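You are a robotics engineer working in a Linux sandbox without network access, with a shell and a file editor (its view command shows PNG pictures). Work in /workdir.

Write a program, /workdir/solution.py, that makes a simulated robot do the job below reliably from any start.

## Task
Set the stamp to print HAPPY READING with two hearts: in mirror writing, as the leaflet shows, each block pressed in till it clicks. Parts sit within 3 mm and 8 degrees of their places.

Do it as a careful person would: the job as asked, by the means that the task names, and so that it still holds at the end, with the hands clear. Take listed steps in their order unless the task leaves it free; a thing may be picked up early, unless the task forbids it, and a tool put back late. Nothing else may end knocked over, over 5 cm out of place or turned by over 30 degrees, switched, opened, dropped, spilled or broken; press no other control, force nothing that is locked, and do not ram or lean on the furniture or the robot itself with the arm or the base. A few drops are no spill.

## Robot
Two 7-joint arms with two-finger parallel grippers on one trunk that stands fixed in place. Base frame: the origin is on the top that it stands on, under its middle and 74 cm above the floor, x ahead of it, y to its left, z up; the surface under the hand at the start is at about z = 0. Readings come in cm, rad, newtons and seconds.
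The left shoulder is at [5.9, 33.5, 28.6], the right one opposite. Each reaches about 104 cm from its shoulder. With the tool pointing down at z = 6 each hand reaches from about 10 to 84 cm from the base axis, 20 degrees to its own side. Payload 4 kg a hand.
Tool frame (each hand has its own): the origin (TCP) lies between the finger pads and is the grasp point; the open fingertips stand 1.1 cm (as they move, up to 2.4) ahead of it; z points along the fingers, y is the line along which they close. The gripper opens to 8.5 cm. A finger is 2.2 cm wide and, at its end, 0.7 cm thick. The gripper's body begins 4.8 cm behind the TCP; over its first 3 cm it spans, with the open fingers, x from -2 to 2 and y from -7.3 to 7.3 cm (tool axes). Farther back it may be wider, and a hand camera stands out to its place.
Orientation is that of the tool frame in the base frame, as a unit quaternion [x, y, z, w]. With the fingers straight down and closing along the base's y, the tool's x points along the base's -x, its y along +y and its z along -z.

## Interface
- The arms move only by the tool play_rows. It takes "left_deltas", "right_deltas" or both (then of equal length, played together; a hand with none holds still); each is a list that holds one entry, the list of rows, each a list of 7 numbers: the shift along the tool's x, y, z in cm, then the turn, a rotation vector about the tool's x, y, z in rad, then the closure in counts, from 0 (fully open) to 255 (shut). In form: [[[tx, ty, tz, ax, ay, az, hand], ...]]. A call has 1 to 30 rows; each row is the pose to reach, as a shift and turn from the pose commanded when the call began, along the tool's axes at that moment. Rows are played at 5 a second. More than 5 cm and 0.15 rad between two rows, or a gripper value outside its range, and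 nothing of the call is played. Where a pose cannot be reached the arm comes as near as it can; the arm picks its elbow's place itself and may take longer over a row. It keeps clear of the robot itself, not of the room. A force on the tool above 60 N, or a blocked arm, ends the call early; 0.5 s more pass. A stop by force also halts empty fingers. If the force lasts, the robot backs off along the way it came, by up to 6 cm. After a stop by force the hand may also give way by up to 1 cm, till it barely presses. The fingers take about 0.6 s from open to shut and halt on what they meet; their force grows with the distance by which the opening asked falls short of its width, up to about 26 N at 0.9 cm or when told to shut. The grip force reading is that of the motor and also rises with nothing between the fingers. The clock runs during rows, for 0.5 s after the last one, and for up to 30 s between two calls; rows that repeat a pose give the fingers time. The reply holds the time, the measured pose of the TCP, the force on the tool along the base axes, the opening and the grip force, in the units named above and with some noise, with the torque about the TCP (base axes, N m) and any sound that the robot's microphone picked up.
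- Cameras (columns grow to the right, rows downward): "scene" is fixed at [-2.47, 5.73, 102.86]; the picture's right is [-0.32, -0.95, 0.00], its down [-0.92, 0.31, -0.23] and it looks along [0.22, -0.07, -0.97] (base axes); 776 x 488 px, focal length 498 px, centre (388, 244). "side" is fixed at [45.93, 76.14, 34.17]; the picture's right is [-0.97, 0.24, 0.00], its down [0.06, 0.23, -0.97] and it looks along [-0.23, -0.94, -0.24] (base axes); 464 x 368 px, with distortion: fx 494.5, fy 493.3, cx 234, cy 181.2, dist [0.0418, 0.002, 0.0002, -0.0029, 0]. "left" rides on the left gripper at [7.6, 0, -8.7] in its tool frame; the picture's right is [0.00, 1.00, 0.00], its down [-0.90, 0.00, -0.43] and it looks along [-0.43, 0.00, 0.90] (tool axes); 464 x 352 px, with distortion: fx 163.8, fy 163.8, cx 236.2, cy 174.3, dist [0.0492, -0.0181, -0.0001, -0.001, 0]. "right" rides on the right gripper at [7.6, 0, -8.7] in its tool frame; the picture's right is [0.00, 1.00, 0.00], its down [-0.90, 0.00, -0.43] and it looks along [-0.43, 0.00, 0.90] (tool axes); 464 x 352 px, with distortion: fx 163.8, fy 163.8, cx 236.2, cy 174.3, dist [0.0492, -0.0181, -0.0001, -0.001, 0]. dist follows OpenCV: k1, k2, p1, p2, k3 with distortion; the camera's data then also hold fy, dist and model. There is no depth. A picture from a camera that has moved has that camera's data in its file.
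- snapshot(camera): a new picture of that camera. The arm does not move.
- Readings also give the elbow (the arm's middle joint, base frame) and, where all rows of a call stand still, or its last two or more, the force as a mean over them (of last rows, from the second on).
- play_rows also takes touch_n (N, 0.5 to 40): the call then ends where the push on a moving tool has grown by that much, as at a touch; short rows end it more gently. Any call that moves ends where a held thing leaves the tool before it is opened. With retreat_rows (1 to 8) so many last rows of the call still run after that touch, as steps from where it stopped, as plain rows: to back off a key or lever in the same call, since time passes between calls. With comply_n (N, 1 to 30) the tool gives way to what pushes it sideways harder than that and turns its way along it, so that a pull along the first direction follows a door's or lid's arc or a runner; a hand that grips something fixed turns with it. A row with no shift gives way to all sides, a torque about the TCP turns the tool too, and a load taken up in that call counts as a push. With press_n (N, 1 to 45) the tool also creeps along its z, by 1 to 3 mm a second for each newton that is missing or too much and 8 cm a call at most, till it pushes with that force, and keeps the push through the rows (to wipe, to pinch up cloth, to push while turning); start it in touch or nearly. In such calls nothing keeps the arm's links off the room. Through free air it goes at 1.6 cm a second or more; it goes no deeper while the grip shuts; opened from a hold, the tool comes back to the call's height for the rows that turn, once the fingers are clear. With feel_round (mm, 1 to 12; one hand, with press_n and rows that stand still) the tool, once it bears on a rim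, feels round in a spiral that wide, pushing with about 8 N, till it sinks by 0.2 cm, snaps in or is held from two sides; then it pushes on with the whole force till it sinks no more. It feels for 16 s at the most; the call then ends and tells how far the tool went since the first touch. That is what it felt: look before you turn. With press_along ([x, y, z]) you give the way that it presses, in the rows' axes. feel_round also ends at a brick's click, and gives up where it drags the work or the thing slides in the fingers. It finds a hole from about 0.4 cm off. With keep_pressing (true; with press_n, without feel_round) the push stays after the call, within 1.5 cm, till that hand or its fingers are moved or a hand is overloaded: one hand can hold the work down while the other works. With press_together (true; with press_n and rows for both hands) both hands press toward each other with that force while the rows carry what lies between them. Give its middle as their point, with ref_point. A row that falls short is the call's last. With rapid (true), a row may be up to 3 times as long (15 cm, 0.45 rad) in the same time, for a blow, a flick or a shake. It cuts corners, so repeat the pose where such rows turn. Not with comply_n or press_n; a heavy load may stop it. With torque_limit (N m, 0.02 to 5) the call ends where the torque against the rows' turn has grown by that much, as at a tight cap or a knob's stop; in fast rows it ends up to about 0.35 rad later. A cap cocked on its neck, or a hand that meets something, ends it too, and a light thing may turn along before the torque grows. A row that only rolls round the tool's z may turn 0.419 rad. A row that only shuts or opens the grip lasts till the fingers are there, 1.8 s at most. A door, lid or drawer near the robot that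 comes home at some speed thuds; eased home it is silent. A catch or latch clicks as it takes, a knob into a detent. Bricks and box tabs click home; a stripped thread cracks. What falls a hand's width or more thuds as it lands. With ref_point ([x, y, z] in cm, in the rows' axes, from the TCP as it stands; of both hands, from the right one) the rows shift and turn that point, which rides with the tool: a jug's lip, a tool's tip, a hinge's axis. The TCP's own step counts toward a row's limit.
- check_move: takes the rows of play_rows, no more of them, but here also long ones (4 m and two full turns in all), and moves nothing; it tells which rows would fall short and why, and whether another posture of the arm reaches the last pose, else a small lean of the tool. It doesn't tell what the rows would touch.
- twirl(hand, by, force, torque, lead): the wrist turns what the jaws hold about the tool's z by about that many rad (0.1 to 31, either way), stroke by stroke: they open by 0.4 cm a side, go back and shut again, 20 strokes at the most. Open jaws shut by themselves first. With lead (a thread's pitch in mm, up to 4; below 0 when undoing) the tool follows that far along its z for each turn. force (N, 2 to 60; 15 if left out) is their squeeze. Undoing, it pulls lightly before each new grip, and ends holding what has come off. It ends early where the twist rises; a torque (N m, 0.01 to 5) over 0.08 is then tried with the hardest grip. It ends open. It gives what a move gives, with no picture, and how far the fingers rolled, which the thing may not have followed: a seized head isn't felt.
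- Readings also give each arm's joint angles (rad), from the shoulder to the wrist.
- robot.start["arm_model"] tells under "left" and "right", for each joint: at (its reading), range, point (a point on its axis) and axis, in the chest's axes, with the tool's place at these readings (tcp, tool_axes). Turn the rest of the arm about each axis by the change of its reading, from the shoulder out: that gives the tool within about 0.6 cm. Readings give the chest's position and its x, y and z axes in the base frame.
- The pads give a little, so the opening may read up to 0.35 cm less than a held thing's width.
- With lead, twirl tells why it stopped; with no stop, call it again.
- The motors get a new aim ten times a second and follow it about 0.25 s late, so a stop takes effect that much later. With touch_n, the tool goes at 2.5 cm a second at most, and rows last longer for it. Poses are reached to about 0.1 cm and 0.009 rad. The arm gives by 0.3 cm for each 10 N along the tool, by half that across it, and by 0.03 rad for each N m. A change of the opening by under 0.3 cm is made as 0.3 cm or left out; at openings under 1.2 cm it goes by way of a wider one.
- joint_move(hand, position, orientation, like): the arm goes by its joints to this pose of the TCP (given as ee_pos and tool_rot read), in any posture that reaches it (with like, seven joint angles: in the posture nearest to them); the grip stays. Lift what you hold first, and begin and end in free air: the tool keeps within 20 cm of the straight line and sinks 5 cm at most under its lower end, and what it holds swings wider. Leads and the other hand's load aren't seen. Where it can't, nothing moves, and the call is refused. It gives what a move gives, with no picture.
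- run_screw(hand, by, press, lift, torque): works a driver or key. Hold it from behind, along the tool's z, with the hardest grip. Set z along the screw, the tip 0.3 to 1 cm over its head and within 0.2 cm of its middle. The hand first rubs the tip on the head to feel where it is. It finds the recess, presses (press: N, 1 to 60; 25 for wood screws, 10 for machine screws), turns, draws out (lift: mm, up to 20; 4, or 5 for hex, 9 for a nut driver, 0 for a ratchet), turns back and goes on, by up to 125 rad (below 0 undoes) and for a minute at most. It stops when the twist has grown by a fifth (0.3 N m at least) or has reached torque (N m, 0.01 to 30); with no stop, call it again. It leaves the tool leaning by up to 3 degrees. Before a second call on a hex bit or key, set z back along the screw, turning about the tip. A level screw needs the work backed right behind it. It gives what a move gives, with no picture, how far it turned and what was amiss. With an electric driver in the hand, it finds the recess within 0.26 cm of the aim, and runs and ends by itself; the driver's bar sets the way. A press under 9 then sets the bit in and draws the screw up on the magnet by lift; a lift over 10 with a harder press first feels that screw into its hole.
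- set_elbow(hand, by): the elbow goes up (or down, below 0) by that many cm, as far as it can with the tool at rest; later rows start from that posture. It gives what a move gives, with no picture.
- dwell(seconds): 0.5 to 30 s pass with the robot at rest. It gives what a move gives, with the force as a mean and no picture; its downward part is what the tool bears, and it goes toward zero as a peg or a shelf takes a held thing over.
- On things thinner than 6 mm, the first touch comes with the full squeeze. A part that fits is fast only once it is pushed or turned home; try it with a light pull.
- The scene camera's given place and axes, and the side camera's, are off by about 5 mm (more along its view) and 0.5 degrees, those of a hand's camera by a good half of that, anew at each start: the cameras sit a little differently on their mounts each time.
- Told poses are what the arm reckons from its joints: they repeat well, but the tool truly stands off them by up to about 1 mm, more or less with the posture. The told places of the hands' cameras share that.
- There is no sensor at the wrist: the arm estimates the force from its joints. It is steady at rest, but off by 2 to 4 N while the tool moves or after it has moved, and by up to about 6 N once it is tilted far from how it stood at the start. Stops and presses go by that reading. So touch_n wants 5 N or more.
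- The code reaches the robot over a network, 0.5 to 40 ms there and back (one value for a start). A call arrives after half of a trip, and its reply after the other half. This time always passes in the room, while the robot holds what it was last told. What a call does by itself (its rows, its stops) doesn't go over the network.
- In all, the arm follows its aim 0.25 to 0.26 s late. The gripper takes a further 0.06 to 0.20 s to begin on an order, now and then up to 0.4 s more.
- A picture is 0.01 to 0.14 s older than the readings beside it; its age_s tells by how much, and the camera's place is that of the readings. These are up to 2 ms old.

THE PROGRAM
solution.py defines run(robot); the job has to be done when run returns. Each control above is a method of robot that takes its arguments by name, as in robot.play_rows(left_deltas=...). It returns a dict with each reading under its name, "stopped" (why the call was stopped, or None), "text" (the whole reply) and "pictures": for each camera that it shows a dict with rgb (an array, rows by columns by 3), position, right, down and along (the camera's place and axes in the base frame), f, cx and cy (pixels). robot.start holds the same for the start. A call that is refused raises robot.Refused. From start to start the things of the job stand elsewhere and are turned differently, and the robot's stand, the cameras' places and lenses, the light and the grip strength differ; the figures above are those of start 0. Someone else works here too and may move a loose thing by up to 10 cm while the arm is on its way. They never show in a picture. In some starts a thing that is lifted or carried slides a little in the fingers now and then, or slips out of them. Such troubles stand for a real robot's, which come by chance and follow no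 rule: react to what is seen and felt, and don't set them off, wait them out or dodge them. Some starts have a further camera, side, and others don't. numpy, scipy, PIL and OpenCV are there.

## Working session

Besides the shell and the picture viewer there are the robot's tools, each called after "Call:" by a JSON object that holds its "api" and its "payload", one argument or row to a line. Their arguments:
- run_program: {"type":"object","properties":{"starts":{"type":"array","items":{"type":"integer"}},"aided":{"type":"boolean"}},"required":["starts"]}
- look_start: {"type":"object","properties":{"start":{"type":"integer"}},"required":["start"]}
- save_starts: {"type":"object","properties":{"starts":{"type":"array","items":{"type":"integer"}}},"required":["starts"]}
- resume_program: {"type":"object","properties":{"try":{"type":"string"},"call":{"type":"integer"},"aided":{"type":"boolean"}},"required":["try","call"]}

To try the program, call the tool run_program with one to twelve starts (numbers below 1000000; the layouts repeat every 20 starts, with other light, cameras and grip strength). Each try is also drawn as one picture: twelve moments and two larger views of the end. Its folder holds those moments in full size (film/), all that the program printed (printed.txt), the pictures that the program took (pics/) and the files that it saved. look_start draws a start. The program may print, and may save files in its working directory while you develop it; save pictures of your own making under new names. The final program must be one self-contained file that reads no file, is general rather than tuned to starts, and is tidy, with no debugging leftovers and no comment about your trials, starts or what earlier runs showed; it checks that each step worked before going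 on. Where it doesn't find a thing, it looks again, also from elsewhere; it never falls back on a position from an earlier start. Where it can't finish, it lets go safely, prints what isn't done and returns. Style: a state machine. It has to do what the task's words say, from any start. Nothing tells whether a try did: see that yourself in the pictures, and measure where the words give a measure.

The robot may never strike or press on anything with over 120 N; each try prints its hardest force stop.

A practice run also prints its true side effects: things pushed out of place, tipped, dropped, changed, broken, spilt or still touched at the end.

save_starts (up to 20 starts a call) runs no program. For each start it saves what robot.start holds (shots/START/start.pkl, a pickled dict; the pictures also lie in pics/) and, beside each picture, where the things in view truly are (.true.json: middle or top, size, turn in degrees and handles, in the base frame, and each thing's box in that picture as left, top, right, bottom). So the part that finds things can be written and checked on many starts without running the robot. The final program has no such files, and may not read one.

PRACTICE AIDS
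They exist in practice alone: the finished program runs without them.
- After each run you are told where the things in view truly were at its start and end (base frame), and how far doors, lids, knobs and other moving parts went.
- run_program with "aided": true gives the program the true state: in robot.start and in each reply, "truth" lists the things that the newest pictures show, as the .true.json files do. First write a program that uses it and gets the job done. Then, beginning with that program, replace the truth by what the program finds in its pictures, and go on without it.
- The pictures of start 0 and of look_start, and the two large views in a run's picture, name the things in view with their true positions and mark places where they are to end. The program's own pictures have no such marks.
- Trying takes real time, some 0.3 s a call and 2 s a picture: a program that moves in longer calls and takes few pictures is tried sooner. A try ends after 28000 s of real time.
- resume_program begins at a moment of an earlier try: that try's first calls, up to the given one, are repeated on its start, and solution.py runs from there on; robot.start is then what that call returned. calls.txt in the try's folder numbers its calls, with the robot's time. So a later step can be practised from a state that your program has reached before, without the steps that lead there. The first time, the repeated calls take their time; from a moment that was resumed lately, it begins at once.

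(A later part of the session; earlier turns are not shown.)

```bash
cd /workdir && cat src/42_faces.py src/43_mount.py src/44_wood.py
```

```text
# ---------------------------------------------------------------- the blocks' faces

BOWL = [(56, -73), (56, 74), (-12, 75), (-44, 61), (-57, 32), (-44, 3), (-16, -11), (56, -12)]
LOBE = [(0, -49), (62, 10), (70, 35), (58, 56), (35, 61), (15, 48), (0, 30)]
GLYPHS = {      # the mirrored strokes, in tenths of a mm
    "*": [LOBE + [(-x, y) for x, y in LOBE[::-1]]],
    "A": [[(-56, -73), (0, 72), (56, -73)], [(-38, -29), (38, -29)]],
    "D": [[(56, -74), (56, 74), (10, 74), (-29, 59), (-53, 22), (-53, -22), (-29, -59), (10, -74), (56, -74)]],
    "E": [[(-45, 74), (56, 74), (56, -74), (-45, -74)], [(-24, 0), (56, 0)]],
    "G": [[(-39, 60), (-7, 75), (26, 65), (51, 33), (56, -9), (40, -49), (9, -71), (-24, -67), (-51, -41),
           (-52, -8), (-9, -8)]],
    "H": [[(-57, 73), (-57, -73)], [(57, 73), (57, -73)], [(-57, 0), (57, 0)]],
    "I": [[(-26, 74), (26, 74)], [(-26, -74), (26, -74)], [(0, 74), (0, -74)]],
    "N": [[(-57, 73), (-56, -72), (56, 72), (57, -73)]],
    "P": [BOWL],
    "R": [BOWL, [(-2, -11), (-56, -72)]],
    "Y": [[(-56, 73), (0, 0), (56, 73)], [(0, 0), (0, -73)]],
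}
REVERSIBLE = "HIN"      # these look the same after half a turn
GLYPH_HEIGHT = 1.19
GLYPH = GLYPH_HEIGHT * Z[None]
FACE = grid(steps(0.9, 0.1), steps(1.0, 0.1), [GLYPH_HEIGHT]).reshape(-1, 3)
GROUND_STEP = 1 / 6
DISC = np.array([cell for cell in itertools.product(range(-6, 7), repeat=2) if length(cell) < 6.2])
DISC_YAWS = np.radians(np.arange(0, 360, 10))

Reading = namedtuple("Reading", "match label pose")


def draw_glyph(label):
    canvas = np.zeros((301, 301), np.uint8)
    strokes = [np.int32(stroke) + 150 for stroke in GLYPHS[label]]
    cv2.polylines(canvas, strokes, False, 255, 27)
    if label == "*":
        cv2.fillPoly(canvas, strokes, 255)
    return cv2.GaussianBlur(np.float32(canvas) / 255, (0, 0), 7)


def standardised(values):
    values = values - values.mean(-1, keepdims=True)
    return values / (length(values)[..., None] + 1e-6)


DRAWINGS = {label: draw_glyph(label) for label in GLYPHS}
INK = {label: lookup(drawing, FACE[:, :2] * 100 + 150) for label, drawing in DRAWINGS.items()}
DISC_PATTERNS = np.vstack([standardised(-lookup(drawing, DISC @ spin(Z, DISC_YAWS)[:, :2, :2] * GROUND_STEP * 100 + 150))
                           for drawing in DRAWINGS.values()])


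def refine(misfit, pose, spread, rounds=5):
    """The pose with the least misfit, its shifts and turns each likely within the spread."""
    free = np.flatnonzero(spread)
    probes = 0.04 * np.vstack([np.zeros(6), np.eye(6)[free], -np.eye(6)[free]])
    trust, change = 1 / np.array(spread, float)[free] ** 2, np.zeros(6)
    for _ in range(rounds):
        values = misfit(nudged(pose, change + probes))
        rates = np.subtract(*np.split(values[1:], 2)) / 0.08
        change[free] -= np.linalg.solve(rates @ rates.T + np.diag(trust), rates @ values[0] + trust * change[free])
    return nudged(pose, change)


def ink_by_darkness(view, label):
    return -view.green


def ink_by_colour(view, label):
    """Noisier than darkness, but not misled by shadows."""
    return view.log @ np.float32([1, -1, 0] if label == "*" else [-0.5, -0.5, 1])


def fit_face(views, guess, label, spread, ink=ink_by_darkness):
    """Fit the glyph to the pictures; the match is the worst of them, 1 at best."""
    parts, images = [view.shows(place(guess, FACE)) for view in views], [ink(view, label) for view in views]
    if min(part.mean() for part in parts) < 0.7:
        return Reading(0.0, label, guess)

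    def misfits(poses):
        return [standardised(view.sample(image, place(poses, FACE[part]))) - standardised(INK[label][part])
                for view, image, part in zip(views, images, parts)]

    pose = refine(lambda poses: 40 * np.hstack(misfits(poses)), guess, spread)
    match = 1 - max(length(misfit) for misfit in misfits(pose)) ** 2 / 2
    return Reading(match * has_face_colours(views[-1], pose, label, parts[-1]), label, pose)


def match_face(views, guess, label, spread):
    """Fit a glyph that is known, whatever shadows lie on it."""
    reading = fit_face(views, guess, label, spread)
    if reading.match > 0.92:
        return reading
    return max(reading, fit_face(views, guess, label, spread, ink_by_colour), key=lambda fit: fit.match)


def has_face_colours(view, pose, label, part):
    colours, share = view.sample(view.log, place(pose, FACE[part])), INK[label][part]
    plate, ink = colours[share < 0.2], colours[share > 0.7]
    warmth = plate[:, 0] - plate[:, 2]
    red, green, blue = np.median(ink, 0) - np.median(plate, 0)
    if not -0.3 < np.median(warmth) < 0.55 or np.ptp(np.percentile(warmth, [15, 85])) > 0.45:
        return False
    return green < -0.5 and red > green + 0.5 if label == "*" else green < -0.25 and red < min(green, blue) + 0.15


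def ground_below(view, height):
    """A fine level grid over what the camera sees sharply enough."""
    reach = min(30, 1.4 * (view.eye[2] - height))
    return view.eye * [1, 1, 0] + grid(*[steps(reach, GROUND_STEP)] * 2, [height])[:, :, 0]


def peaks(image, least):
    """The places of the peaks in an image of the ground, the highest first."""
    places = np.argwhere((image >= cv2.dilate(image, np.ones((15, 15)))) & (image > least))
    return places[np.argsort(-image[tuple(places.T)])]


def find_faces(view, ground, searched):
    """The glyphs that face up at about the ground's height, within its searched part."""
    green = view.sample(view.green, ground)
    closed = cv2.morphologyEx(green, cv2.MORPH_CLOSE, cv2.getStructuringElement(cv2.MORPH_ELLIPSE, (11, 11)))
    places = np.argwhere(searched & (cv2.blur(1 - green / (closed + 1), (9, 9)) > 0.08))
    padded = np.pad(green, 6, "edge")

    def matches(places):
        patches = padded[places[:, :1] + DISC[:, 0] + 6, places[:, 1:] + DISC[:, 1] + 6]
        return (standardised(patches) @ DISC_PATTERNS.T).reshape(len(places), len(GLYPHS), len(DISC_YAWS))

    best = np.zeros_like(green)
    for part in np.array_split(places, len(places) // 5000 + 1):
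        best[tuple(part.T)] = matches(part).max((1, 2))
    readings = []
    for peak in peaks(best, 0.65):
        nearby = np.clip(peak + grid(*[np.arange(-2, 3)] * 2).reshape(-1, 2), 0, len(green) - 1)
        scores, fits = matches(nearby).swapaxes(0, 1), []
        for label, score in zip(GLYPHS, scores):
            if score.max() > scores.max() - 0.12:
                spot, turn = np.unravel_index(score.argmax(), score.shape)
                guess = level(*ground[tuple(nearby[spot])] - GLYPH_HEIGHT * Z, DISC_YAWS[turn])
                fits.append(fit_face([view], guess, label, [0.3, 0.3, 0, 0, 0, 0.2]))
        readings.append(max(fits, key=lambda fit: fit.match))
    return [reading for reading in readings if reading.match > 0.8]


# ---------------------------------------------------------------- the mount

Edges = namedtuple("Edges", "points normals")
Marks = namedtuple("Marks", "points pixels normals weights")    # points of the mount, and where a picture shows them


def outline(middle, size, spacing):
    """Points along the sides of a level rectangle, clear of its corners, with their normals."""
    points, normals = [], []
    for (axis, across), side in itertools.product(((0, 1), (1, 0)), (1, -1)):
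        for along in steps(size[across] / 2 - 0.3 - spacing / 2, spacing):
            normals.append(side * np.eye(3)[axis])
            points.append(middle + normals[-1] * size[axis] / 2 + np.eye(3)[across] * along)
    return np.array([points, normals])


MOUNT_EDGES = Edges(*np.hstack([outline(0, MOUNT, 0.4)]
                               + [outline(socket, SOCKET, 0.3) * [[[1]], [[-1]]] for socket in SOCKETS]))


def edge_marks(view, mount, reach, boxes):
    """Where the picture shows the sockets and the silhouette of a mount that lies near this pose."""
    offsets, (points, normals) = steps(reach, 0.03), MOUNT_EDGES
    outer = (np.abs(points) > MOUNT / 2 - 0.01).any(1)
    wall_shows = outer & (((place(inverse(mount), view.eye[None]) - points) * normals).sum(1) > 0)
    points = points - wall_shows[:, None] * MOUNT[2] * Z
    shown = view.shows(place(mount, points + normals * np.r_[-0.2, 0.2][:, None, None]), boxes).all(0)
    points, normals, trust = points[shown], normals[shown], np.where(wall_shows[shown], 0.25, 1)
    lines = place(mount, points[:, None] + normals[:, None] * offsets[:, None])
    across = 0.1 * normals[:, None] @ mount[:3, :3].T
    contrast = length(view.sample(view.rgb, lines + across) - view.sample(view.rgb, lines - across))
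    peak = (contrast * (1 - 0.5 * (offsets / reach) ** 2)).argmax(1)
    strength = contrast[np.arange(len(peak)), peak]
    weights = np.maximum(contrast - 0.6 * strength[:, None], 1e-9) * (np.abs(offsets - offsets[peak, None]) < 0.2)
    found = place(mount, points + normals * (weights @ offsets / weights.sum(1))[:, None])
    pixels = view.pixels(found)
    along = view.pixels(found + 0.1 * np.cross(Z, normals) @ mount[:3, :3].T) - pixels
    return Marks(points, pixels, along[:, ::-1] * [1, -1] / length(along)[:, None],
                 trust * (strength > 0.12 * length(view.sample(view.rgb, found))))


def glyph_marks(view, mount, slots, boxes):
    """Where the picture shows the glyphs that are set in these sockets; each counts as several marks."""
    for slot in slots:
        seat = mount @ SEATS[slot]
        sight = view.eye - seat[:3, 3]
        if view.shows(place(seat, FACE), boxes).all() and length(sight) < min(24, 1.5 * sight[2]):
            reading = match_face([view], seat, TEXT[slot], [0.2, 0.2, 0, 0, 0, 0.05])
            yield from 3 * [Marks(place(SEATS[slot], GLYPH), view.pixels(place(reading.pose, GLYPH)), normal[None],
                                  [reading.match > 0.8]) for normal in np.eye(2)]


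def mark_misses(view, marks, mount, camera=None):
    """By how many pixels each mark is off its place, times its weight; one that was not found has none."""
    return ((view.pixels(place(mount, marks.points), camera) - marks.pixels) * marks.normals).sum(1) * marks.weights


def robust_fit(misses, spread, start=0.0):
    """The changes, each likely within its spread, that leave the least misses in pixels."""
    spread = np.array(spread)
    return least_squares(lambda change: np.r_[np.arcsinh(misses(change) / 0.25), 2 * change / spread],
                         start + 0 * spread, x_scale=np.minimum(spread, 0.1), ftol=1e-4).x


def fit_mount(view, guess, slots, boxes, doubt):
    """The mount's pose by its edges and by the glyphs in these sockets, and the marks for them."""
    spread, change = doubt * np.array([0.4, 0.4, 0.08, 0.003, 0.003, 0.05]), np.zeros(6)
    for reach in (0.45, 0.3, 0.3):
        mount = nudged(guess, change)
        parts = [edge_marks(view, mount, reach, [*boxes, *seated_boxes(mount, slots, 0.1)]),
                 *glyph_marks(view, mount, slots, boxes)]
        marks = Marks(*map(np.concatenate, zip(*parts)))
        change = robust_fit(lambda change: mark_misses(view, marks, nudged(guess, change)), spread, change)
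    return nudged(guess, change), marks


def bears_out(view, marks, mount, moved):
    """Whether the marks agree with this pose. The sockets repeat, so a moved mount must show an end or glyphs."""
    agreeing = (marks.weights > 0) & (np.abs(mark_misses(view, marks, mount)) < 0.7)
    x, _, z = marks.points.T
    telling = [x > MOUNT[0] / 2 - 0.01, x < 0.01 - MOUNT[0] / 2, z > 0]
    verdicts = [agreeing[part].mean() > 0.4 for part in telling if part.sum() > 10]
    in_step = verdicts and all(verdicts) if moved else any(verdicts) or not verdicts
    return in_step and agreeing.sum() > max(45, 0.65 * len(agreeing))


def calibrate(views, marks, mount):
    """The camera's correction and the mount's pose that explain several views of the mount together."""
    def misses(change):
        pose, correction = nudged(mount, change[:6]), nudged(np.eye(4), change[6:])
        return np.concatenate([mark_misses(view, found, pose, view.pose @ correction)[found.weights > 0]
                               for view, found in zip(views, marks)])

    change = robust_fit(misses, [5, 5, 0.08, 0.003, 0.003, 1, 0.4, 0.4, 0.7, 0.006, 0.006, 0.006])
    return nudged(np.eye(4), change[6:]), nudged(mount, change[:6]), np.median(np.abs(misses(change)))


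def search_mount(view, guess, boxes):
    """The pose near the guess at which the mount's edges show the most contrast."""
    changes = grid(steps(1.5, 0.25), steps(1.5, 0.25), [0], [0], [0], steps(0.09, 0.03)).reshape(-1, 6)
    poses = nudged(guess, changes)
    points, normals = (part[view.shows(place(guess, MOUNT_EDGES.points), boxes)][::2] for part in MOUNT_EDGES)
    top, void = (view.sample(view.log[..., 0], place(poses, points + side * normals)) for side in (-0.2, 0.2))
    return poses[np.clip(top - void, -0.3, 0.3).sum(1).argmax()]


# ---------------------------------------------------------------- the blocks' wooden bodies

WOOD = [span_box((-1.05, -1.15, -0.45), (1.05, 1.15, 0.85)), span_box((-0.65, -0.8, -1.25), (0.65, 0.8, 0))]
PLATE = span_box((-1.03, -1.13, 0.85), (1.03, 1.13, 1.1))
RESTS = np.array([np.eye(3), spin(X, np.pi), spin(X, np.pi / 2), spin(Y, np.pi / 2), spin(X, 1.1), spin(Y, 1.05)])
WINDOW = np.array([cell for cell in grid(*[steps(2.8, 0.13)] * 2, [0]).reshape(-1, 3) if length(cell) < 2.8])


def resting(rotations, spot):
    """Blocks turned like this that rest on the level of the spot, their middles above it."""
    lowest = (BLOCK_CORNERS @ rotations.swapaxes(-1, -2))[..., 2].min(-1)
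    return frame(spot - lowest[..., None] * Z, rotations)


def wood_tone(view, points):
    """The blocks' wood is warmer than the table and the mat, and yellower than the mount and the red ink."""
    red, green, blue = np.moveaxis(view.sample(view.log, points), -1, 0)
    return np.maximum(0.15, np.minimum(red - blue, 2.5 * (green - blue - 1.5 * (red - green)) + 0.72))


def find_wood(view, ground, searched):
    """Points of the ground through which the camera sees a patch of wood as large as a block."""
    def opened(image, size):
        return cv2.morphologyEx(image, cv2.MORPH_OPEN, cv2.getStructuringElement(cv2.MORPH_ELLIPSE, (size, size)))

    tone = cv2.blur(wood_tone(view, ground), (3, 3))
    wood = opened(np.float32(ramp(tone - opened(tone, 31), 0.1, 0.3) * searched), 7)
    return ground[tuple(peaks(cv2.GaussianBlur(wood, (0, 0), 4), 0.3).T)]


def cover(poses, box, eye, rays):
    """How much of each line of sight this part of a block covers, for many poses."""
    poses = poses @ box.pose
    origin, rays = (eye - poses[..., None, :3, 3]) @ poses[..., :3, :3], rays @ poses[..., :3, :3]
    x, y, z = box.half
    widths = np.abs(rays) @ [[0, z, y], [z, 0, x], [y, x, 0]]
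    outside = ((np.abs(np.cross(origin, rays)) - widths) / np.sqrt(1.0001 - rays ** 2)).max(-1)
    return ramp(outside, 0.14, -0.14)


class Silhouette:
    """The wood that one picture shows around a point, where it is clear of other things."""

    def __init__(self, view, point, clear):
        facing = Rotation.align_vectors([view.eye - point], [Z])[0].as_matrix()
        points, radius = point + WINDOW @ facing.T, length(WINDOW)
        tone, shown = wood_tone(view, points), clear(view, points)
        ground, wood = np.median(tone[radius > 2]), np.percentile(tone[radius < 1.3], 70)
        contrast = np.clip(wood - ground, 0.2, 0.35)
        self.wood = ramp(tone, ground + 0.2 * contrast, ground + 0.8 * contrast)[shown]
        self.eye, self.points = view.eye, points[shown]
        self.rays = (self.points - view.eye) / length(self.points - view.eye)[:, None]

    def expected(self, poses):
        wood = np.maximum(*(cover(poses, box, self.eye, self.rays) for box in WOOD))
        face_first = ((self.eye - poses[..., :3, 3]) * poses[..., :3, 2]).sum(-1) > 0.85
        return np.maximum(0, wood - face_first[..., None] * cover(poses, PLATE, self.eye, self.rays))

    def centred(self, poses):
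        """The poses, shifted on the level so that their wood is centred on the wood seen."""
        seen, expected = (share @ self.points / (share.sum(-1, keepdims=True) + 1e-6)
                          for share in (self.wood, self.expected(poses)))
        sight = self.rays.mean(0)
        return shifted(poses, seen - expected - (seen - expected)[:, 2:] * sight / sight[2])


def fit_body(views, spot, clear):
    """The pose of a block that rests near the spot, by its silhouettes."""
    silhouettes = [Silhouette(view, spot + 1.2 * Z, clear) for view in views]
    amount = sum((silhouette.wood ** 2).sum() for silhouette in silhouettes) + 1e-6

    def misfit(poses):
        return np.concatenate([each.expected(poses) - each.wood for each in silhouettes], -1)

    def reading(pose):
        sunk = max(0, spot[2] - 0.1 - place(pose, BLOCK_CORNERS)[:, 2].min())
        return Reading(1 - length(misfit(pose)) ** 2 / amount - 0.3 * sunk, None, pose)

    fits = []
    for rest in RESTS:
        poses = resting(spin(Z, np.radians(np.arange(0, 360, 18))) @ rest, spot)
        poses = np.mean([each.centred(poses) for each in silhouettes], 0)
        misses = length(misfit(poses))
        dips = np.flatnonzero((misses <= np.roll(misses, 1)) & (misses <= np.roll(misses, -1)))
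        fits += [reading(refine(misfit, poses[k], [1, 1, 0, 0, 0, 1], 4)) for k in sorted(dips, key=misses.item)[:3]]
    fits.sort(key=lambda fit: -fit.match)
    if fits[0].match > 0.9:
        return fits[0]
    leaning = [reading(refine(misfit, fit.pose, [1, 1, 0.5, 0.5, 0.5, 1], 8)) for fit in fits[:10]]
    return max(fits[:1] + leaning, key=lambda fit: fit.match + 0.04 * (fit is fits[0]))


def body_match(view, pose, clear):
    """How well a picture bears out a block's pose: by any glyph on its face if that shows, or else by its wood."""
    sight = view.eye - pose[:3, 3]
    if sight @ pose[:3, 2] > 0.7 * length(sight):
        guesses = pose @ frame((0, 0, 0), spin(Z, np.arange(4) * np.pi / 2))
        return max(fit_face([view], guess, label, [0.1, 0.1, 0.1, 0, 0, 0]).match for guess in guesses for label in GLYPHS)
    silhouette = Silhouette(view, pose[:3, 3], clear)
    expected = silhouette.expected(pose)
    return 2 * expected @ silhouette.wood / (expected @ expected + silhouette.wood @ silhouette.wood + 1e-6)
```

```bash
cd /workdir && cat src/50_cell.py src/70_plan.py
```

```text
# ---------------------------------------------------------------- what is known of the work place

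FACE_ABOVE_FOOT = BLOCK[2] / 2 + GLYPH_HEIGHT
SOCKET_FLOOR = MOUNT_TOP - PEG[2] + 0.1      # where the peg rests before it is pressed in
STAMP_TOP = MOUNT_TOP + BLOCK[2] - PEG[2]
SUPPORTS = (0.0, MAT[2], SOCKET_FLOOR, MOUNT_TOP)
SEATED_PLATE = span_box((-1.13, -1.0, 1.1), (1.13, 1.0, 1.15))
CUBE = box_skin(Box(np.eye(4), np.array([1.3, 1.3, 1.1])), 9)


def within(pose, size, points, margin=0.0):
    """Whether the points lie over a level rectangle."""
    return (np.abs((points - pose[:3, 3]) @ pose[:3, :2]) < size[:2] / 2 + margin).all(-1)


def face_of(block):
    return place(block.pose, GLYPH)[0]


def standing_on(view, block, support):
    """The block, moved along the line of sight to its face till it stands on this support."""
    face = face_of(block)
    return block._replace(pose=shifted(block.pose, view.at_height(face, support + FACE_ABOVE_FOOT) - face))


def in_line(view, point, other, reach):
    """Whether the line of sight through one point passes the other."""
    return length(view.at_height(point, other[2]) - other) < reach


def sighted(view, blocks, expected, reach):
    """That one of the blocks in a picture which shows nearest to an expected one, if any does."""
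    point = expected.pose[:3, 3]
    there = [block for block in blocks if in_line(view, block.pose[:3, 3], point, reach)]
    return min(there, key=lambda block: length(view.at_height(block.pose[:3, 3], point[2]) - point), default=None)


def block_boxes(block, rounding=0.0):
    """The room that a loose block takes; one that was only glimpsed gets a match of 0 and more room."""
    if block.match == 0:
        return [Box(block.pose, np.array([0.9, 0.9, 0.4]), 1.0 + rounding)]
    return moved_boxes(block.pose, BLOCK_BOXES, rounding)


class Cell:
    """The latest readings, and where the mat, the mount and the blocks were last seen."""

    def __init__(self, readings):
        self.readings = dict(readings)
        self.clicks = 0
        self.blue = np.zeros((2,) + PLAN.shape[:2], np.float32)
        self.mat = self.mount = None
        self.mount_is_lost = False
        self.loose = []          # the blocks that lie about; unread ones have no label
        self.seated = set()      # the sockets that hold their block
        self.unseen = np.zeros((0, 3))
        self.last_seen = {}      # by label
        self.footings = list(TRUNK)      # the parts of the robot that stand on the top

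    def note(self, reply):
        self.readings.update(reply)
        self.clicks += sum(line.count("snap") + line.count("click")
                           for line in reply["text"].splitlines() if "heard" in line)
        for line in reply["text"].splitlines():  #DBG
            if "heard" in line or "stopped" in line: log('  >>', line)  #DBG
        return reply

    def seat(self, slot):
        return self.mount @ SEATS[slot]

    def surroundings(self):
        """The leaflet that leans behind the mat, and the wall."""
        lean = self.mat @ frame((0, MAT[1] / 2 + 0.5, -MAT[2]), spin(X, np.radians(-32)))
        return [span_box((-45, 0, 0), (45, 30, 33), lean), span_box((58, -150, 0), (90, 150, 200), self.mat)]

    def seated_boxes(self, rounding=0.0):
        return seated_boxes(self.mount, self.seated, rounding)

    def stamp(self, rounding=0.0):
        """The mount and the blocks that are set in it."""
        return [] if self.mount is None else moved_boxes(self.mount, [MOUNT_BOX], rounding) + self.seated_boxes(rounding)

    def loose_boxes(self, without=None, rounding=0.0):
        return [box for block in self.loose if block is not without for box in block_boxes(block, rounding)]

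    def things(self, without=None):
        mat = span_box(MAT * [-0.5, -0.5, -1], MAT * [0.5, 0.5, 0], self.mat)
        return [TABLE, mat] + self.stamp() + self.loose_boxes(without)

    def can_rest(self, spot):
        """Whether a block can rest at about this spot on the table, the mat, the mount or the seated blocks."""
        tops = {0.0: [(self.mat, 2 * MAT)], MAT[2]: [(self.mat, MAT)], MOUNT_TOP: [(self.mount, MOUNT)],
                STAMP_TOP: [(self.seat(slot), BLOCK) for slot in self.seated]}
        return (any(within(*top, spot, 0.8) for top in tops[spot[2]])
                and not any(within(*top, spot, -0.5) for height in tops if height > spot[2] for top in tops[height]))

    def resting_spots(self, view, point):
        """Where a block may rest that the picture shows at this point."""
        spots = [np.append(view.at_height(point, height + 1.25)[:2], height) for height in (0.0, MAT[2], MOUNT_TOP, STAMP_TOP)]
        return [spot for spot in spots if self.can_rest(spot)] or spots[1:2]

    def is_on_mount(self, block):
        return within(self.mount, MOUNT, block.pose[:3, 3], 0.3)

    def nearest(self, point, reach):
        """The loose block at this point, if there is one."""
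        near = [block for block in self.loose if length((block.pose[:3, 3] - point)[:2]) < reach]
        return min(near, key=lambda block: length(block.pose[:3, 3] - point), default=None)

    def replace(self, old, new=None):
        self.loose = [block for block in self.loose if block is not old] + ([] if new is None else [new])

    def find_mat(self, views, weight=1.0):
        """Add what the pictures show of the blue mat to the earlier ones."""
        for view in views:
            plan = plan_view(view, ramp(view.log[..., 2] - view.log[..., 0], 0.1, 0.3), MAT[2], self.stamp())
            self.blue += weight * np.array([plan, np.abs(plan)])
        match, pose = find_rectangle(self.blue[0] / (self.blue[1] + 1e-3), MAT, MAT[2], np.radians(steps(2, 0.5) - 90))
        if match > 0.4:
            self.mat = pose
        return match > 0.4

    def spot_mount(self, views, boxes=()):
        """Roughly where the brown mount lies, turned the way it was last or else as the mat, if it shows."""
        plans = [plan_view(view, ramp(view.log[..., 0] - view.log[..., 1], 0.03, 0.22), MOUNT_TOP, boxes) for view in views]
        plan = np.sum(plans, 0) / np.maximum(1, np.abs(plans).sum(0)) * within(self.mat, MAT, PLAN, 4)
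        former = yaw_of(self.mat if self.mount is None else self.mount)
        match, pose = find_rectangle(np.float32(plan), MOUNT, MOUNT_TOP, former + np.radians(np.arange(-90, 90, 5)))
        return pose if match > 0.2 else None

    def mount_guesses(self, view, boxes):
        """Where the mount may be: at its former place, near it, or wherever the picture shows its colour."""
        yield level(*self.mount[:2, 3], MOUNT_TOP, yaw_of(self.mount))
        for rough in (lambda: self.mount, lambda: self.spot_mount([view], boxes)):
            if (guess := rough()) is not None:
                yield search_mount(view, guess, [*boxes, *seated_boxes(guess, self.seated, 0.5)])

    def track_mount(self, view, boxes=(), doubt=1.0):
        """Fit the mount to the picture, wherever it is in it. Gives its marks, or None if it is not there."""
        for attempt, guess in enumerate(self.mount_guesses(view, boxes)):
            moved = self.mount_is_lost or attempt > 0
            mount, marks = fit_mount(view, guess, self.seated, [*boxes, *self.loose_boxes()], max(doubt, 3 * moved))
            if bears_out(view, marks, mount, moved):
                self.mount, self.mount_is_lost = mount, False
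                return marks
        log('  MOUNT LOST')  #DBG
        self.mount_is_lost = True
        return None

    def shows_mount(self, view, boxes):
        points = place(self.mount, MOUNT_EDGES.points)
        near = length(points - view.eye) < min(30, 2.8 * (view.eye[2] - MOUNT_TOP))
        return (near & view.shows(points, [*boxes, *self.seated_boxes(0.3)])).sum() > 80

    def read_seat(self, view, slot):
        """How well the picture shows the right glyph, the right way round, in this socket."""
        reading = match_face([view], self.seat(slot), TEXT[slot], [0.1, 0.1, 0, 0, 0, 0.05])
        log('  seat', slot, '%.2f' % reading.match, difference(self.seat(slot), reading.pose)[[0, 1, 5]])  #DBG
        return reading.match * (apart(reading.pose, self.seat(slot)) < 0.2)

    def forget_search(self):
        """Count the whole top within reach as not yet searched."""
        points = place(self.mat, grid(steps(48, 3), np.arange(-39, 15, 3.0), [1]).reshape(-1, 3))
        self.unseen = points[(points[:, 0] > -3) & (gap(points, self.footings) > 0.5)]

    def shows_seated_wood(self, view, points):
        plates = [Box(self.seat(slot) @ SEATED_PLATE.pose, SEATED_PLATE.half) for slot in self.seated]
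        return hidden(view.eye, points, self.seated_boxes(0.25)) & ~hidden(view.eye, points, plates)

    def clear_of_others(self, block, view, points):
        """Where a picture shows the points around a block with nothing before them and no other wood behind."""
        away = (points - view.eye) / length(points - view.eye)[..., None]
        return (view.shows(points + 3 * away, self.loose_boxes(block, 0.15)) & view.shows(points - away, self.stamp(0.1))
                & ~self.shows_seated_wood(view, points + 3 * away))

    def sight_blocks(self, view, boxes=()):
        """The loose blocks in a picture: those with their face up, and patches of wood that are none of them."""
        low, high = ground_below(view, 2.9), ground_below(view, MOUNT_TOP + 2)
        open_top = within(self.mat @ frame((0, -12.5, 0)), np.array([108, 55]), low) & (low[..., 0] > -8)
        over_mount = within(self.mount, MOUNT, high, 0.5)
        faces = []
        for block in find_faces(view, low, open_top & view.shows(low, [*boxes, *self.stamp()])):
            on_mat = standing_on(view, block, MAT[2])
            faces.append(on_mat if within(self.mat, MAT, face_of(on_mat), 0.2) else standing_on(view, block, 0.0))
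        raised = find_faces(view, high, over_mount & view.shows(view.at_height(high, 4.7), [*boxes, *self.seated_boxes(0.1)]))
        faces += [standing_on(view, block, MOUNT_TOP - 0.3) for block in raised]
        blocks, boxes = [], list(boxes)
        for block in sorted(faces, key=lambda block: -block.match):
            if not any(in_line(view, face_of(block), face_of(other), 1.5) for other in blocks):
                blocks.append(block)
                boxes += block_boxes(block, 0.3)
        beyond = view.at_height(low, 0)
        for point in find_wood(view, low, open_top & view.shows(beyond, boxes) & ~self.shows_seated_wood(view, beyond)):
            spot = min(self.resting_spots(view, point), key=lambda spot: abs(spot[2] - MOUNT_TOP))
            blocks.append(Reading(0, None, frame(spot + 1.25 * Z)))
        return blocks

    def observe(self, view, boxes=()):
        """Bring the loose blocks up to date with a picture. Gives those that it shows."""
        def plain(points):
            sight = view.eye - points
            clear = view.shows(points[..., None, :] + CUBE, [*boxes, *self.stamp(-0.3)]).all(-1)
            return clear & (length(sight) < 30) & (sight[..., 2] > 0.72 * length(sight))

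        def same(old, new):
            return in_line(view, new.pose[:3, 3], old.pose[:3, 3], 1.5 if new.label else 2.0)

        seen = self.sight_blocks(view, boxes)
        kept = [old for old in self.loose
                if not (plain(old.pose[:3, 3]) or any(same(old, new) and new.label and not old.match for new in seen))]
        self.loose = kept + [new for new in seen if not any(same(old, new) for old in kept)]
        self.unseen = self.unseen[~plain(self.unseen)]
        self.last_seen.update({block.label: block.pose[:3, 3] for block in self.loose})
        return seen


# ---------------------------------------------------------------- choosing a grip and a place

WOOD_MIDDLE = WOOD[0].pose[:3, 3]
APPROACH = 4.5
STEEPEST = np.cos(np.radians(62))

Grip = namedtuple("Grip", "tool axis width opening angle cost")     # the tool's pose in the block's frame
Plan = namedtuple("Plan", "cost hand grip posture in_seat rest")    # it ends in the seat or else put to rest


def possible_grips():
    """All ways to take a block by two of its wooden sides, the firmest being the cheapest."""
    grips = []
    for quarter, angle, depth, shift in itertools.product(range(4), range(-165, 181, 15), (-0.1, 0.25, 0.6),
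                                                          (0, 0.25, -0.25, 0.6, -0.6, 1.2, -1.2)):
        rotation = spin(Z, quarter * np.pi / 2) @ TOOL_DOWN @ spin(Y, np.radians(angle))
        axis, width = (X, BLOCK[0]) if quarter % 2 else (Y, BLOCK[1])
        side = grid(steps(1.0, 0.1), steps(0.6, 0.1)).reshape(-1, 2) @ [np.cross(axis, Z), Z] @ rotation
        area = 0.01 * ((np.abs(side[:, 0] - shift) < 1.1) & (side[:, 2] < depth)).sum()
        if area > 0.6:
            tool = frame(WOOD_MIDDLE, rotation) @ frame((shift, 0, depth - fingertip(width)))
            cost = 2.5 / area + 0.6 * abs(shift)
            grips += [Grip(tool, axis, width, width + 1.9, angle, cost), Grip(tool, axis, width, width + 0.8, angle, cost + 1)]
    return grips


GRIPS = possible_grips()
SETTING_GRIPS = [grip for grip in GRIPS if grip.angle == 0 and grip.axis is Y]


def rough_grips(block, mount):
    """Grips that take no heed of how the block is turned; it may turn as the fingers shut."""
    turns = [inverse(block.pose) @ level(*block.pose[:3, 3], yaw_of(mount) + yaw) for yaw in np.radians([0, 30, 60])]
    return [grip._replace(tool=turn @ grip.tool, axis=None, opening=4.8)
            for turn in turns for grip in GRIPS if grip.opening > grip.width + 1]


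def backed_off(poses):
    return poses @ frame(-APPROACH * Z)


def clearance(hand, poses, grip, things, opening):
    """The least room around the fingers while they come, shut or open, and go, at each pose."""
    tries = ((poses, grip.width), (poses, opening), (poses @ frame(-1.5 * Z), opening), (backed_off(poses), opening))
    return np.min([hand.room(pose, gripper_skin(round(width, 1)), things) for pose, width in tries], 0)


def from_above(tools):
    """Whether the fingers point down steeply enough, and close about level."""
    return (-tools[..., 2, 2] > STEEPEST) & (np.abs(tools[..., 2, 1]) < 0.5)


def workable_grips(hand, block, grips):
    """Those of the grips by which this hand can take the block where it lies, with their costs and postures."""
    tools = block.pose @ [grip.tool for grip in grips]
    things = [box for box in hand.cell.things(block) if gap(block.pose[None, :3, 3], [box], 20)[0] < 18]
    kinds = {}
    for k in np.flatnonzero(from_above(tools)):
        kinds.setdefault((*tools[k, :3, :3].round(3).ravel(), grips[k].opening), []).append(k)
    options = []
    for members in kinds.values():
        poses, grip = tools[members], grips[members[0]]
        postures, reach = hand.postures(np.array([[backed_off(poses[0]), poses[0], shifted(poses[0], APPROACH * Z)]]))
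        if np.isfinite(reach[0]):
            room = clearance(hand, poses, grip, things, grip.opening)
            cost = reach[0] + 0.25 * hand.effort(postures[0]) + 3 * (1 + poses[0, 2, 2]) + 5 * np.maximum(0, 0.5 - room)
            options += [(cost[n] + grips[k].cost, grips[k], postures[0]) for n, k in enumerate(members) if room[n] > 0.17]
    return sorted(options, key=lambda option: option[0])


def hover_above(tool):
    return shifted(tool, (CLEAR_HEIGHT - MOUNT_TOP + PEG[2]) * Z)


def plan_setting(hand, block, slot):
    """The best way for this hand to take an upright block straight to its socket."""
    cell, plans = hand.cell, []
    options = workable_grips(hand, block, SETTING_GRIPS)
    for turn in (0, np.pi)[:1 + (block.label in REVERSIBLE)] if options else ():
        in_seat = level(0, 0, 0, turn)
        tools = np.array([cell.seat(slot) @ in_seat @ grip.tool for _, grip, _ in options])
        postures, reach = hand.postures(np.stack([hover_above(tools), tools], 1))
        for (cost, grip, posture), tool, goal_posture, goal_cost in zip(options, tools, postures, reach):
            cost += goal_cost + 0.2 * np.abs(goal_posture - posture).max()
            if cost < min((plan.cost for plan in plans), default=np.inf):
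                room = clearance(hand, tool[None], grip, cell.things(block), grip.width + 0.8)[0]
                if room > 0.05:
                    plans.append(Plan(cost + 6 * max(0, 0.3 - room), hand, grip, posture, in_seat, None))
    return min(plans, key=lambda plan: plan.cost, default=None)


def free_spots(cell, block, count=5):
    """Some places on the mat with much room around them, within easy reach of both arms."""
    spots = place(cell.mat, grid(steps(28, 2), np.arange(-12, 8, 2.0), [0]).reshape(-1, 3))
    room = gap(spots + Z, cell.things(block)[2:], 9.0)
    worth = room - 0.12 * np.abs(spots[:, 1]) + 0.3 * gap(spots, cell.footings, 25.0) - 100 * (room < 3.5)
    chosen = []
    for _ in range(count):
        chosen.append(spots[worth.argmax()])
        worth -= 20 * (length(spots - chosen[-1]) < 9)
    return np.array(chosen)


def retaking(hand, poses, things):
    """For a block put down in each of these poses, the cost of the next grip, which turns it further or sets it."""
    angle, costs = (135, 45, 0)[round(poses[0, 2, 2]) + 1], []
    for grip in sorted((grip for grip in GRIPS if abs(grip.angle) == angle), key=lambda grip: grip.cost)[:8]:
        tools = poses @ grip.tool
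        for taker in (hand, hand.other) if from_above(tools[0]) else ():
            room = taker.room(tools, gripper_skin(round(grip.opening, 1)), things)
            costs.append(taker.postures(np.stack([backed_off(tools), tools], 1))[1] + 20 * (room < 0.5))
    return np.min(costs + [np.full(len(poses), 20)], 0)


def plan_putting(hand, grip, rotation, spots, posture, block=None):
    """The cost, the block's pose and the arm's posture for the best way to put a block down turned like this."""
    yaws = spin(Z, np.radians(np.arange(0, 360, 30)))
    goals = np.concatenate([resting(yaws @ rotation, spot) for spot in spots])
    tools, things = goals @ grip.tool, hand.cell.things(block)
    postures, cost = hand.postures(np.stack([shifted(tools, APPROACH * Z), tools, backed_off(tools)], 1))
    room = np.minimum(clearance(hand, tools, grip, things[2:], grip.width + 0.8),
                      gap(place(goals, BLOCK_SKIN), things[2:]).min(1))
    cost += 0.4 * np.abs(postures - posture).max(1) + 2 * np.maximum(0, 1.5 - room) + np.repeat(range(len(spots)), len(yaws)) / 4
    cost[room < 0.6] = np.inf
    if np.isfinite(cost).any():
        cost[np.isfinite(cost)] += retaking(hand, goals[np.isfinite(cost)], things[2:])
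    return cost.min(), goals[cost.argmin()], postures[cost.argmin()]


def rest_options(block, grip):
    """How the block can be put down from this grip: its rotation, and a cost that grows the less upright it is."""
    for rotation in block.pose[None, :3, :3] if grip.axis is None else spin(grip.axis, np.arange(4) * np.pi / 2):
        tool = resting(rotation, np.zeros(3)) @ grip.tool
        if from_above(tool) and place(tool, gripper_skin(round(grip.width, 1)))[:, 2].min() > 0.15:
            yield rotation, 12 * (1 - rotation[2, 2]) + 3 * (1 + tool[2, 2])


def plan_staging(hand, block, grips):
    """The best way for this hand to move a block to a free place, as near to upright as it can."""
    moves, spots = [], free_spots(hand.cell, block)
    for cost, grip, posture in workable_grips(hand, block, grips):
        moves += [(cost + rest_cost, grip, posture, rotation) for rotation, rest_cost in rest_options(block, grip)]
    tried, plans = set(), []
    for cost, grip, posture, rotation in sorted(moves, key=lambda move: move[0]):
        kind = tuple((rotation @ grip.tool[:3, :3]).round(2).ravel())
        if kind not in tried and len(plans) < 3:
            tried.add(kind)
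            goal_cost = plan_putting(hand, grip, rotation, spots, posture, block)[0]
            if np.isfinite(goal_cost):
                plans.append(Plan(cost + goal_cost + 10, hand, grip, posture, None, rotation))
    return min(plans, key=lambda plan: plan.cost, default=None)
```

```bash
cd /workdir && cat src/60_hand.py
```

```text
# ---------------------------------------------------------------- moving

CLEAR_HEIGHT = 6.0      # above the mount, its blocks and whatever lies about
PARKING = np.array([0, -0.5, 0, 1.5, 0, 0.9, 0])
HOVERING = np.array([0, 0.15, 0, 1.9, 0, 1.1, 0])


class Mishap(Exception):
    """A step did not go as planned."""


class NoWay(Mishap):
    """The hand has not moved, because no free way was found."""


class Hand:
    """One arm with its gripper and camera: plans its ways and moves along them."""

    def __init__(self, name, robot, cell):
        self.name, self.robot, self.cell = name, robot, cell
        self.arm = Arm(robot.start["arm_model"][name], np.array(robot.start["chest position"]))
        self.other = None
        cell.footings += self.arm.pedestal
        self.aim = self.pose             # the pose last commanded
        self.opening = FULLY_OPEN        # the opening last commanded
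        self.load = None                 # the pose of the held block in the tool's frame
        self.goal = self.pose            # of the latest travel
        self.failed_goals = []           # those at or on the way to which something went wrong
        self.parking = PARKING + 0.2 * np.sign(self.arm.axes[0, 2] * self.arm.shoulder[1]) * np.eye(7)[0]
        self.parking_spot = self.arm.pose(self.parking)[:3, 3]
        self.camera = inverse(self.pose) @ told_pose(robot.start["pictures"][name])      # in the tool's frame
        self.cast = colour_cast(robot.start["pictures"][name])

    def reading(self, name):
        return np.array(self.cell.readings[f"{self.name}_{name}"], float)

    @property
    def pose(self):
        return frame(self.reading("ee_pos"), Rotation.from_quat(self.reading("tool_rot")).as_matrix())

    @property
    def joints(self):
        return self.reading("joint angles")

    @property
    def push(self):
        return self.reading("ft_force")[2]

    @property
    def width(self):
        return float(self.reading("width"))

    @property
    def parked(self):
        return length(self.reading("ee_pos") - self.parking_spot) < 3

    def load_boxes(self):
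        return [] if self.load is None else moved_boxes(self.pose @ self.load, BLOCK_BOXES, 0.3)

    def view(self, picture):
        fingers = moved_boxes(self.pose, finger_boxes(self.width) + [PALM], 0.05)
        blinds = fingers + self.cell.footings + self.other.arm.boxes(*self.other.joints)
        return View(picture, self.pose @ self.camera, blinds, self.cast)

    def snapshot(self):
        reply = self.robot.snapshot(camera=self.name)
        record(self, reply)  #DBG
        return self.view(self.cell.note(reply)["pictures"][self.name])

    def structure(self):
        """What the whole arm has to stay well clear of; the other arm parks before this one works."""
        other = self.other.arm.boxes(*self.other.joints if self.other.parked else self.other.parking)
        return TRUNK + [BEHIND_TRUNK] + self.cell.surroundings() + other

    def skin(self, opening=None):
        if self.load is None:
            return gripper_skin(round(self.opening if opening is None else opening, 1))
        return np.vstack([gripper_skin(round(self.width, 1)), place(self.load, BLOCK_SKIN)])

    def room(self, poses, skin, things, margin=0.5):
        """The clearance of the gripper at each pose: from the things, and less a margin from the structure."""
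        points = place(poses, skin)
        return np.minimum(gap(points, things, 1.5), gap(points, self.structure() + self.arm.pedestal, 2.5) - margin).min(-1)

    def postures(self, sequences):
        """For each sequence of nearby poses, the best posture at its first and a cost, infinite if there is none."""
        count, steps = sequences.shape[:2]
        twist = np.repeat(TWISTS, count * steps)
        joints, miss = self.arm.solve(np.tile(sequences.reshape(-1, 4, 4), (len(TWISTS), 1, 1)), twist)
        slack, room = self.arm.slack(joints), self.arm.link_gap(joints, self.structure() + [TABLE])
        cost = (np.abs(twist) + 6 * np.maximum(0, 0.25 - slack) + 0.4 * np.maximum(0, 4 - room)
                + 4 * np.maximum(0, 0.55 - joints[:, 3]) + 5 * np.maximum(0, 0.3 - np.abs(joints[:, 5])))
        cost[(miss > 0.3) | (slack < 0.04) | (room < 1) | (joints[:, 3] < 0.3)] = np.inf
        joints = joints.reshape(len(TWISTS), count, steps, 7)
        cost = cost.reshape(len(TWISTS), count, steps).max(2)
        cost[np.ptp(joints, axis=2).max(-1) > 0.9] = np.inf
        for failed in self.failed_goals:
            cost += 4 * ((apart(sequences, failed) < 2) & (np.abs(sequences - failed)[..., :3, :3].max((2, 3)) < 0.15)).any(1)
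        best = cost.argmin(0), np.arange(count)
        return joints[best][:, 0], cost[best]

    def rows(self, poses):
        closure = float(np.clip(255 * (1 - self.opening / FULLY_OPEN), 0, 255))
        return {f"{self.name}_deltas": [[[*map(float, row), closure] for row in difference(self.aim, poses)]]}

    def play(self, poses, pressing=False, **options):
        """Go through the poses. Unless it is pressing, the hand has to arrive."""
        for first in range(0, len(poses), 30):
            batch = poses[first:first + 30]
            reply = self.cell.note(self.robot.play_rows(**self.rows(batch), **options))
            self.aim = batch[-1]
            shift, turn = np.split(difference(self.aim, self.pose), 2)
            if reply["stopped"] or not pressing and (length(shift) > 0.45 or length(turn) > 0.05):
                self.aim = self.pose
                raise Mishap(f"the {self.name} hand did not arrive: {reply['stopped'] or 'it fell short'}")

    def move(self, *poses, step=4.5, pressing=False):
        way = [straight(start, end, step) for start, end in zip((self.aim,) + poses, poses)]
        self.play(np.concatenate(way), pressing)

    def resume(self):
        """In free air, take up the measured pose where the commanded one has been lost track of."""
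        if apart(self.aim, self.pose) > 0.15:
            self.aim = self.pose

    def touch(self, goal, force):
        """Go straight toward the goal till the push grows by this much. Gives how far short it stopped."""
        reply = self.cell.note(self.robot.play_rows(**self.rows(straight(self.aim, goal, 0.5)), touch_n=force))
        self.aim = self.pose if reply["stopped"] else goal
        return apart(self.pose, goal)

    def steer(self, goal):
        """A small step to the goal that makes up for what the hand is off its aim."""
        self.play((goal @ inverse(self.pose) @ self.aim)[None])

    def press(self, limit):
        """Push down step by step till it clicks or the push has grown to the limit, then ease off."""
        rest, clicks = self.push, self.cell.clicks
        try:
            for _ in range(16):
                if self.cell.clicks > clicks or self.push - rest > limit:
                    break
                self.move(shifted(self.aim, -0.3 * Z), step=0.16, pressing=True)
                log('  press z %.2f push %.1f' % (self.pose[2, 3], self.push - rest), self.cell.clicks - clicks)  #DBG
        finally:
            self.move(shifted(self.aim, (self.pose[2, 3] - self.aim[2, 3]) * Z), step=0.6, pressing=True)

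    def feel_round(self):
        """Bear lightly on a rim and feel round for the hole."""
        self.cell.note(self.robot.play_rows(**self.rows(self.aim[None].repeat(5, 0)), press_n=10, feel_round=3))
        log('  feel', [l for l in self.cell.readings['text'].splitlines() if not l.startswith(('left_', 'right_', 'chest'))])  #DBG
        self.aim = self.pose

    def set_opening(self, opening):
        self.opening = opening
        self.play(self.aim[None].repeat(2, 0), pressing=True)

    def let_go(self):
        self.load = None
        self.set_opening(min(FULLY_OPEN, max(self.width, BLOCK[0]) + 0.8))

    def withdraw(self):
        """Back away from the things: empty fingers along their length, a held block straight up."""
        self.resume()
        depth = CLEAR_HEIGHT - place(self.pose, self.skin())[:, 2].min()
        if depth > 0.2:
            away = Z if self.load is not None else -self.pose[:3, 2]
            self.move(shifted(self.aim, min(depth, 4.5) * away), step=2.0, pressing=True)

    def can_reach(self, *poses):
        return "every row is in reach" in self.robot.check_move(**self.rows(np.array(poses)))["text"]

    def sweep(self, start, end):
        """Postures on the joints' straight way, about a row apart."""
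        fine = start + np.linspace(0, 1, 60)[:, None] * (end - start)
        poses = self.arm.forward(fine)[0]
        steps = difference(poses[:-1], poses[1:])
        rows = np.cumsum(np.r_[0, np.maximum(length(steps[:, :3]) / 4.2, length(steps[:, 3:]) / 0.135) + 1e-6])
        share = np.interp(np.linspace(0, rows[-1], int(rows[-1]) + 2), rows, np.linspace(0, 1, 60))
        return start + share[:, None] * (end - start)

    def exits(self, pose, joints, skin, free):
        """Ever higher poses to which the hand gets from this one, upward or back along its fingers, with the postures."""
        lowest = place(pose, skin)[:, 2].min()
        for rise in np.unique(np.maximum(0, CLEAR_HEIGHT + np.array([0, 4, 10, 18]) - lowest)):
            for away in (Z, pose[:3, 2] / min(pose[2, 2], -0.4)):
                climb = straight(pose, shifted(pose, rise * away), 2.0)
                postures = self.arm.follow(joints, climb)
                if free(climb, postures):
                    yield climb[-1], postures[-1]
                    break

    def wander(self, start, end, skin, free):
        """Postures between which straight ways of the joints are free, found by growing a tree from either end."""
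        def joined(*pair):
            postures = self.sweep(*pair)
            poses = self.arm.forward(postures)[0]
            return place(poses, skin)[..., 2].min() > CLEAR_HEIGHT - 0.5 and free(poses, postures)

        random, trees = np.random.default_rng(0), ([[start]], [[end]])
        for turn in range(500):
            own, others = trees[turn % 2], trees[1 - turn % 2]
            path = own[random.integers(len(own))]
            step = path[-1] + random.normal(0, 0.25, 7) + 0.2 * (HOVERING - path[-1])
            if joined(path[-1], step):
                own.append(path + [step])
                nearest = min(others, key=lambda other: length(other[-1] - step))
                if joined(step, nearest[-1]):
                    return (own[-1] + nearest[::-1])[::-1 if turn % 2 else 1]
        return None

    def ways(self, goal, posture, skin, free):
        """Ways to try, the shortest first: the poses above either end, and the postures to pass."""
        starts, ends = list(self.exits(self.aim, self.joints, skin, free)), list(self.exits(goal, posture, skin, free))
        pairs = sorted(itertools.product(starts, ends), key=lambda pair: pair[0][0][2, 3] + pair[1][0][2, 3])
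        for shares, ((first, start), (last, end)) in itertools.product(([], [0.5], [0, 1]), pairs):
            between = [HOVERING + (start + share * (end - start)) * [1, 0, 0, 0, 0, 0, 1] for share in shares]
            yield first, last, [start, *between, end]
        for (first, start), (last, end) in pairs[len(pairs) // 2:][:1]:
            if stations := self.wander(start, end, skin, free):
                yield first, last, stations

    def route(self, goal, posture, skin, then):
        """The moves that lead through free air to the goal: arrays of poses for rows, or postures for the joints."""
        things, bounds, ends = self.cell.things(), self.structure() + [TABLE], np.array([self.joints, posture])
        least_room = min(0.7, self.room(np.array([self.aim, goal]), skin, things, 0.2).min() - 0.1)
        least_gap = min(0.5, self.arm.link_gap(ends, bounds).min() - 0.3)
        least_slack = min(0.08, self.arm.slack(ends).min() - 0.03)

        def free(poses, postures):
            return (self.arm.slack(postures).min() > least_slack and self.arm.link_gap(postures, bounds).min() > least_gap
                    and self.room(poses, skin, things, 0.0).min() > least_room)

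        by_joints = None
        for first, last, stations in self.ways(goal, posture, skin, free):
            joints = np.vstack([stations[:1]] + [self.sweep(*pair)[1:] for pair in zip(stations, stations[1:])])
            swung = self.arm.forward(joints)[0]
            lowest = place(swung, skin)[..., 2].min(1)
            even = np.linspace(lowest[0], lowest[-1], len(lowest)) if len(stations) == 2 else np.maximum(lowest, CLEAR_HEIGHT)
            corners = np.concatenate([[self.aim, first], shifted(swung, Z * (even - lowest)[:, None])[1:-1], [last, goal]])
            way = np.concatenate([straight(start, end, 4.8, 0.148) for start, end in zip(corners, corners[1:])
                                  if np.abs(difference(start, end)).max() > 1e-6] + [[goal]])
            foreseen = self.arm.follow(self.joints, np.concatenate([way, np.reshape(then, (-1, 4, 4))]))
            as_planned = self.load is not None or np.abs(foreseen[len(way) - 1] - posture)[1:6].max() < 0.9
            if as_planned and np.abs(np.diff(foreseen, axis=0)).max(initial=0) < 0.5 and free(way, foreseen):
                return [np.concatenate([way, [goal]])]
            if by_joints is None and lowest.min() > CLEAR_HEIGHT - 0.7 and free(swung, joints):
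                by_joints = [straight(self.aim, first), *stations[1:], np.concatenate([straight(last, goal), [goal]])]
                if self.load is None:
                    break
        if by_joints is None:
            raise NoWay(f"the {self.name} hand has no free way")
        return by_joints

    def travel(self, goal, posture, opening=None, then=()):
        """Go to the goal through free air, in a posture that also suits the poses to follow."""
        self.resume()
        self.goal = goal
        moves = self.route(goal, posture, self.skin(opening), then)
        self.opening = self.opening if opening is None else opening
        for move in moves:
            (self.swing if move.ndim == 1 else self.play)(move)

    def swing(self, posture):
        """Go to a posture by the joints, in short hops; one that is refused is made by rows."""
        hops = int(np.abs((posture - self.joints) * [1, 1, 1, 1, 1, 1, 0.4]).max() / 0.8) + 1
        for joints in np.linspace(self.joints, posture, hops + 1)[1:]:
            pose = self.arm.pose(joints)
            try:
                reply = self.cell.note(self.robot.joint_move(
                    hand=self.name, position=pose[:3, 3].tolist(), like=joints.tolist(),
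                    orientation=Rotation.from_matrix(pose[:3, :3]).as_quat().tolist()))
            except self.robot.Refused:
                log('  hop refused', self.joints, joints)  #DBG
                self.move(*self.arm.forward(self.sweep(self.joints, joints))[0][1:])
                continue
            self.aim = self.pose if reply["stopped"] else pose
            if reply["stopped"]:
                raise Mishap(f"the {self.name} arm was stopped: {reply['stopped']}")

    def effort(self, postures):
        """Roughly the seconds that it takes to get to each posture."""
        return (np.abs(postures - self.joints) * [2.5, 2.5, 1, 2, 1.5, 1.5, 1.4]).max(-1)

    def park(self):
        """Wait folded up on the arm's own side, out of the other's way."""
        if self.parked:
            return
        posture = np.append(self.parking[:6], np.clip(self.joints[6], -1.5, 1.5))
        try:
            self.travel(self.arm.pose(posture), posture)
        except NoWay:
            self.move(shifted(self.aim, 12 * Z), pressing=True)
            self.swing(posture)

    def viewpoints(self, point, height, earlier=()):
        """Poses from which the camera sees the point from about this height, the best first, with costs."""
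        options = list(itertools.product(np.radians(np.arange(0, 360, 30)), np.radians([0, 25, -25, 45]), (7.0, 3.0)))
        yaw, tilt, ahead = np.array(options).T
        rotations = spin(Z, yaw) @ TOOL_DOWN @ spin(Y, tilt)
        poses = frame(point, rotations) @ frame(-np.c_[ahead, 0 * ahead, 0 * ahead + height + CAMERA_SPOT[2]])
        postures, cost = self.postures(poses[:, None])
        cost += 2.5 * np.abs(tilt) + 0.1 * (7 - ahead) + 0.3 * self.effort(postures) + 0.25 * np.maximum(0, 12 - poses[:, 0, 3])
        cost[(self.room(poses, self.skin(FULLY_OPEN), self.cell.things()) < 1.0) | (poses[:, 0, 3] < -8)] = np.inf
        eyes = place(poses, CAMERA_SPOT[None])[:, 0]
        cost[hidden(point, eyes, moved_boxes(np.eye(4), self.cell.footings, -0.3))] = np.inf
        for eye in earlier:
            cost += 4 * np.exp(-(length(eyes - eye) / (0.45 * height)) ** 2)
        return [(cost[k], poses[k], postures[k]) for k in np.argsort(cost) if np.isfinite(cost[k])]
```

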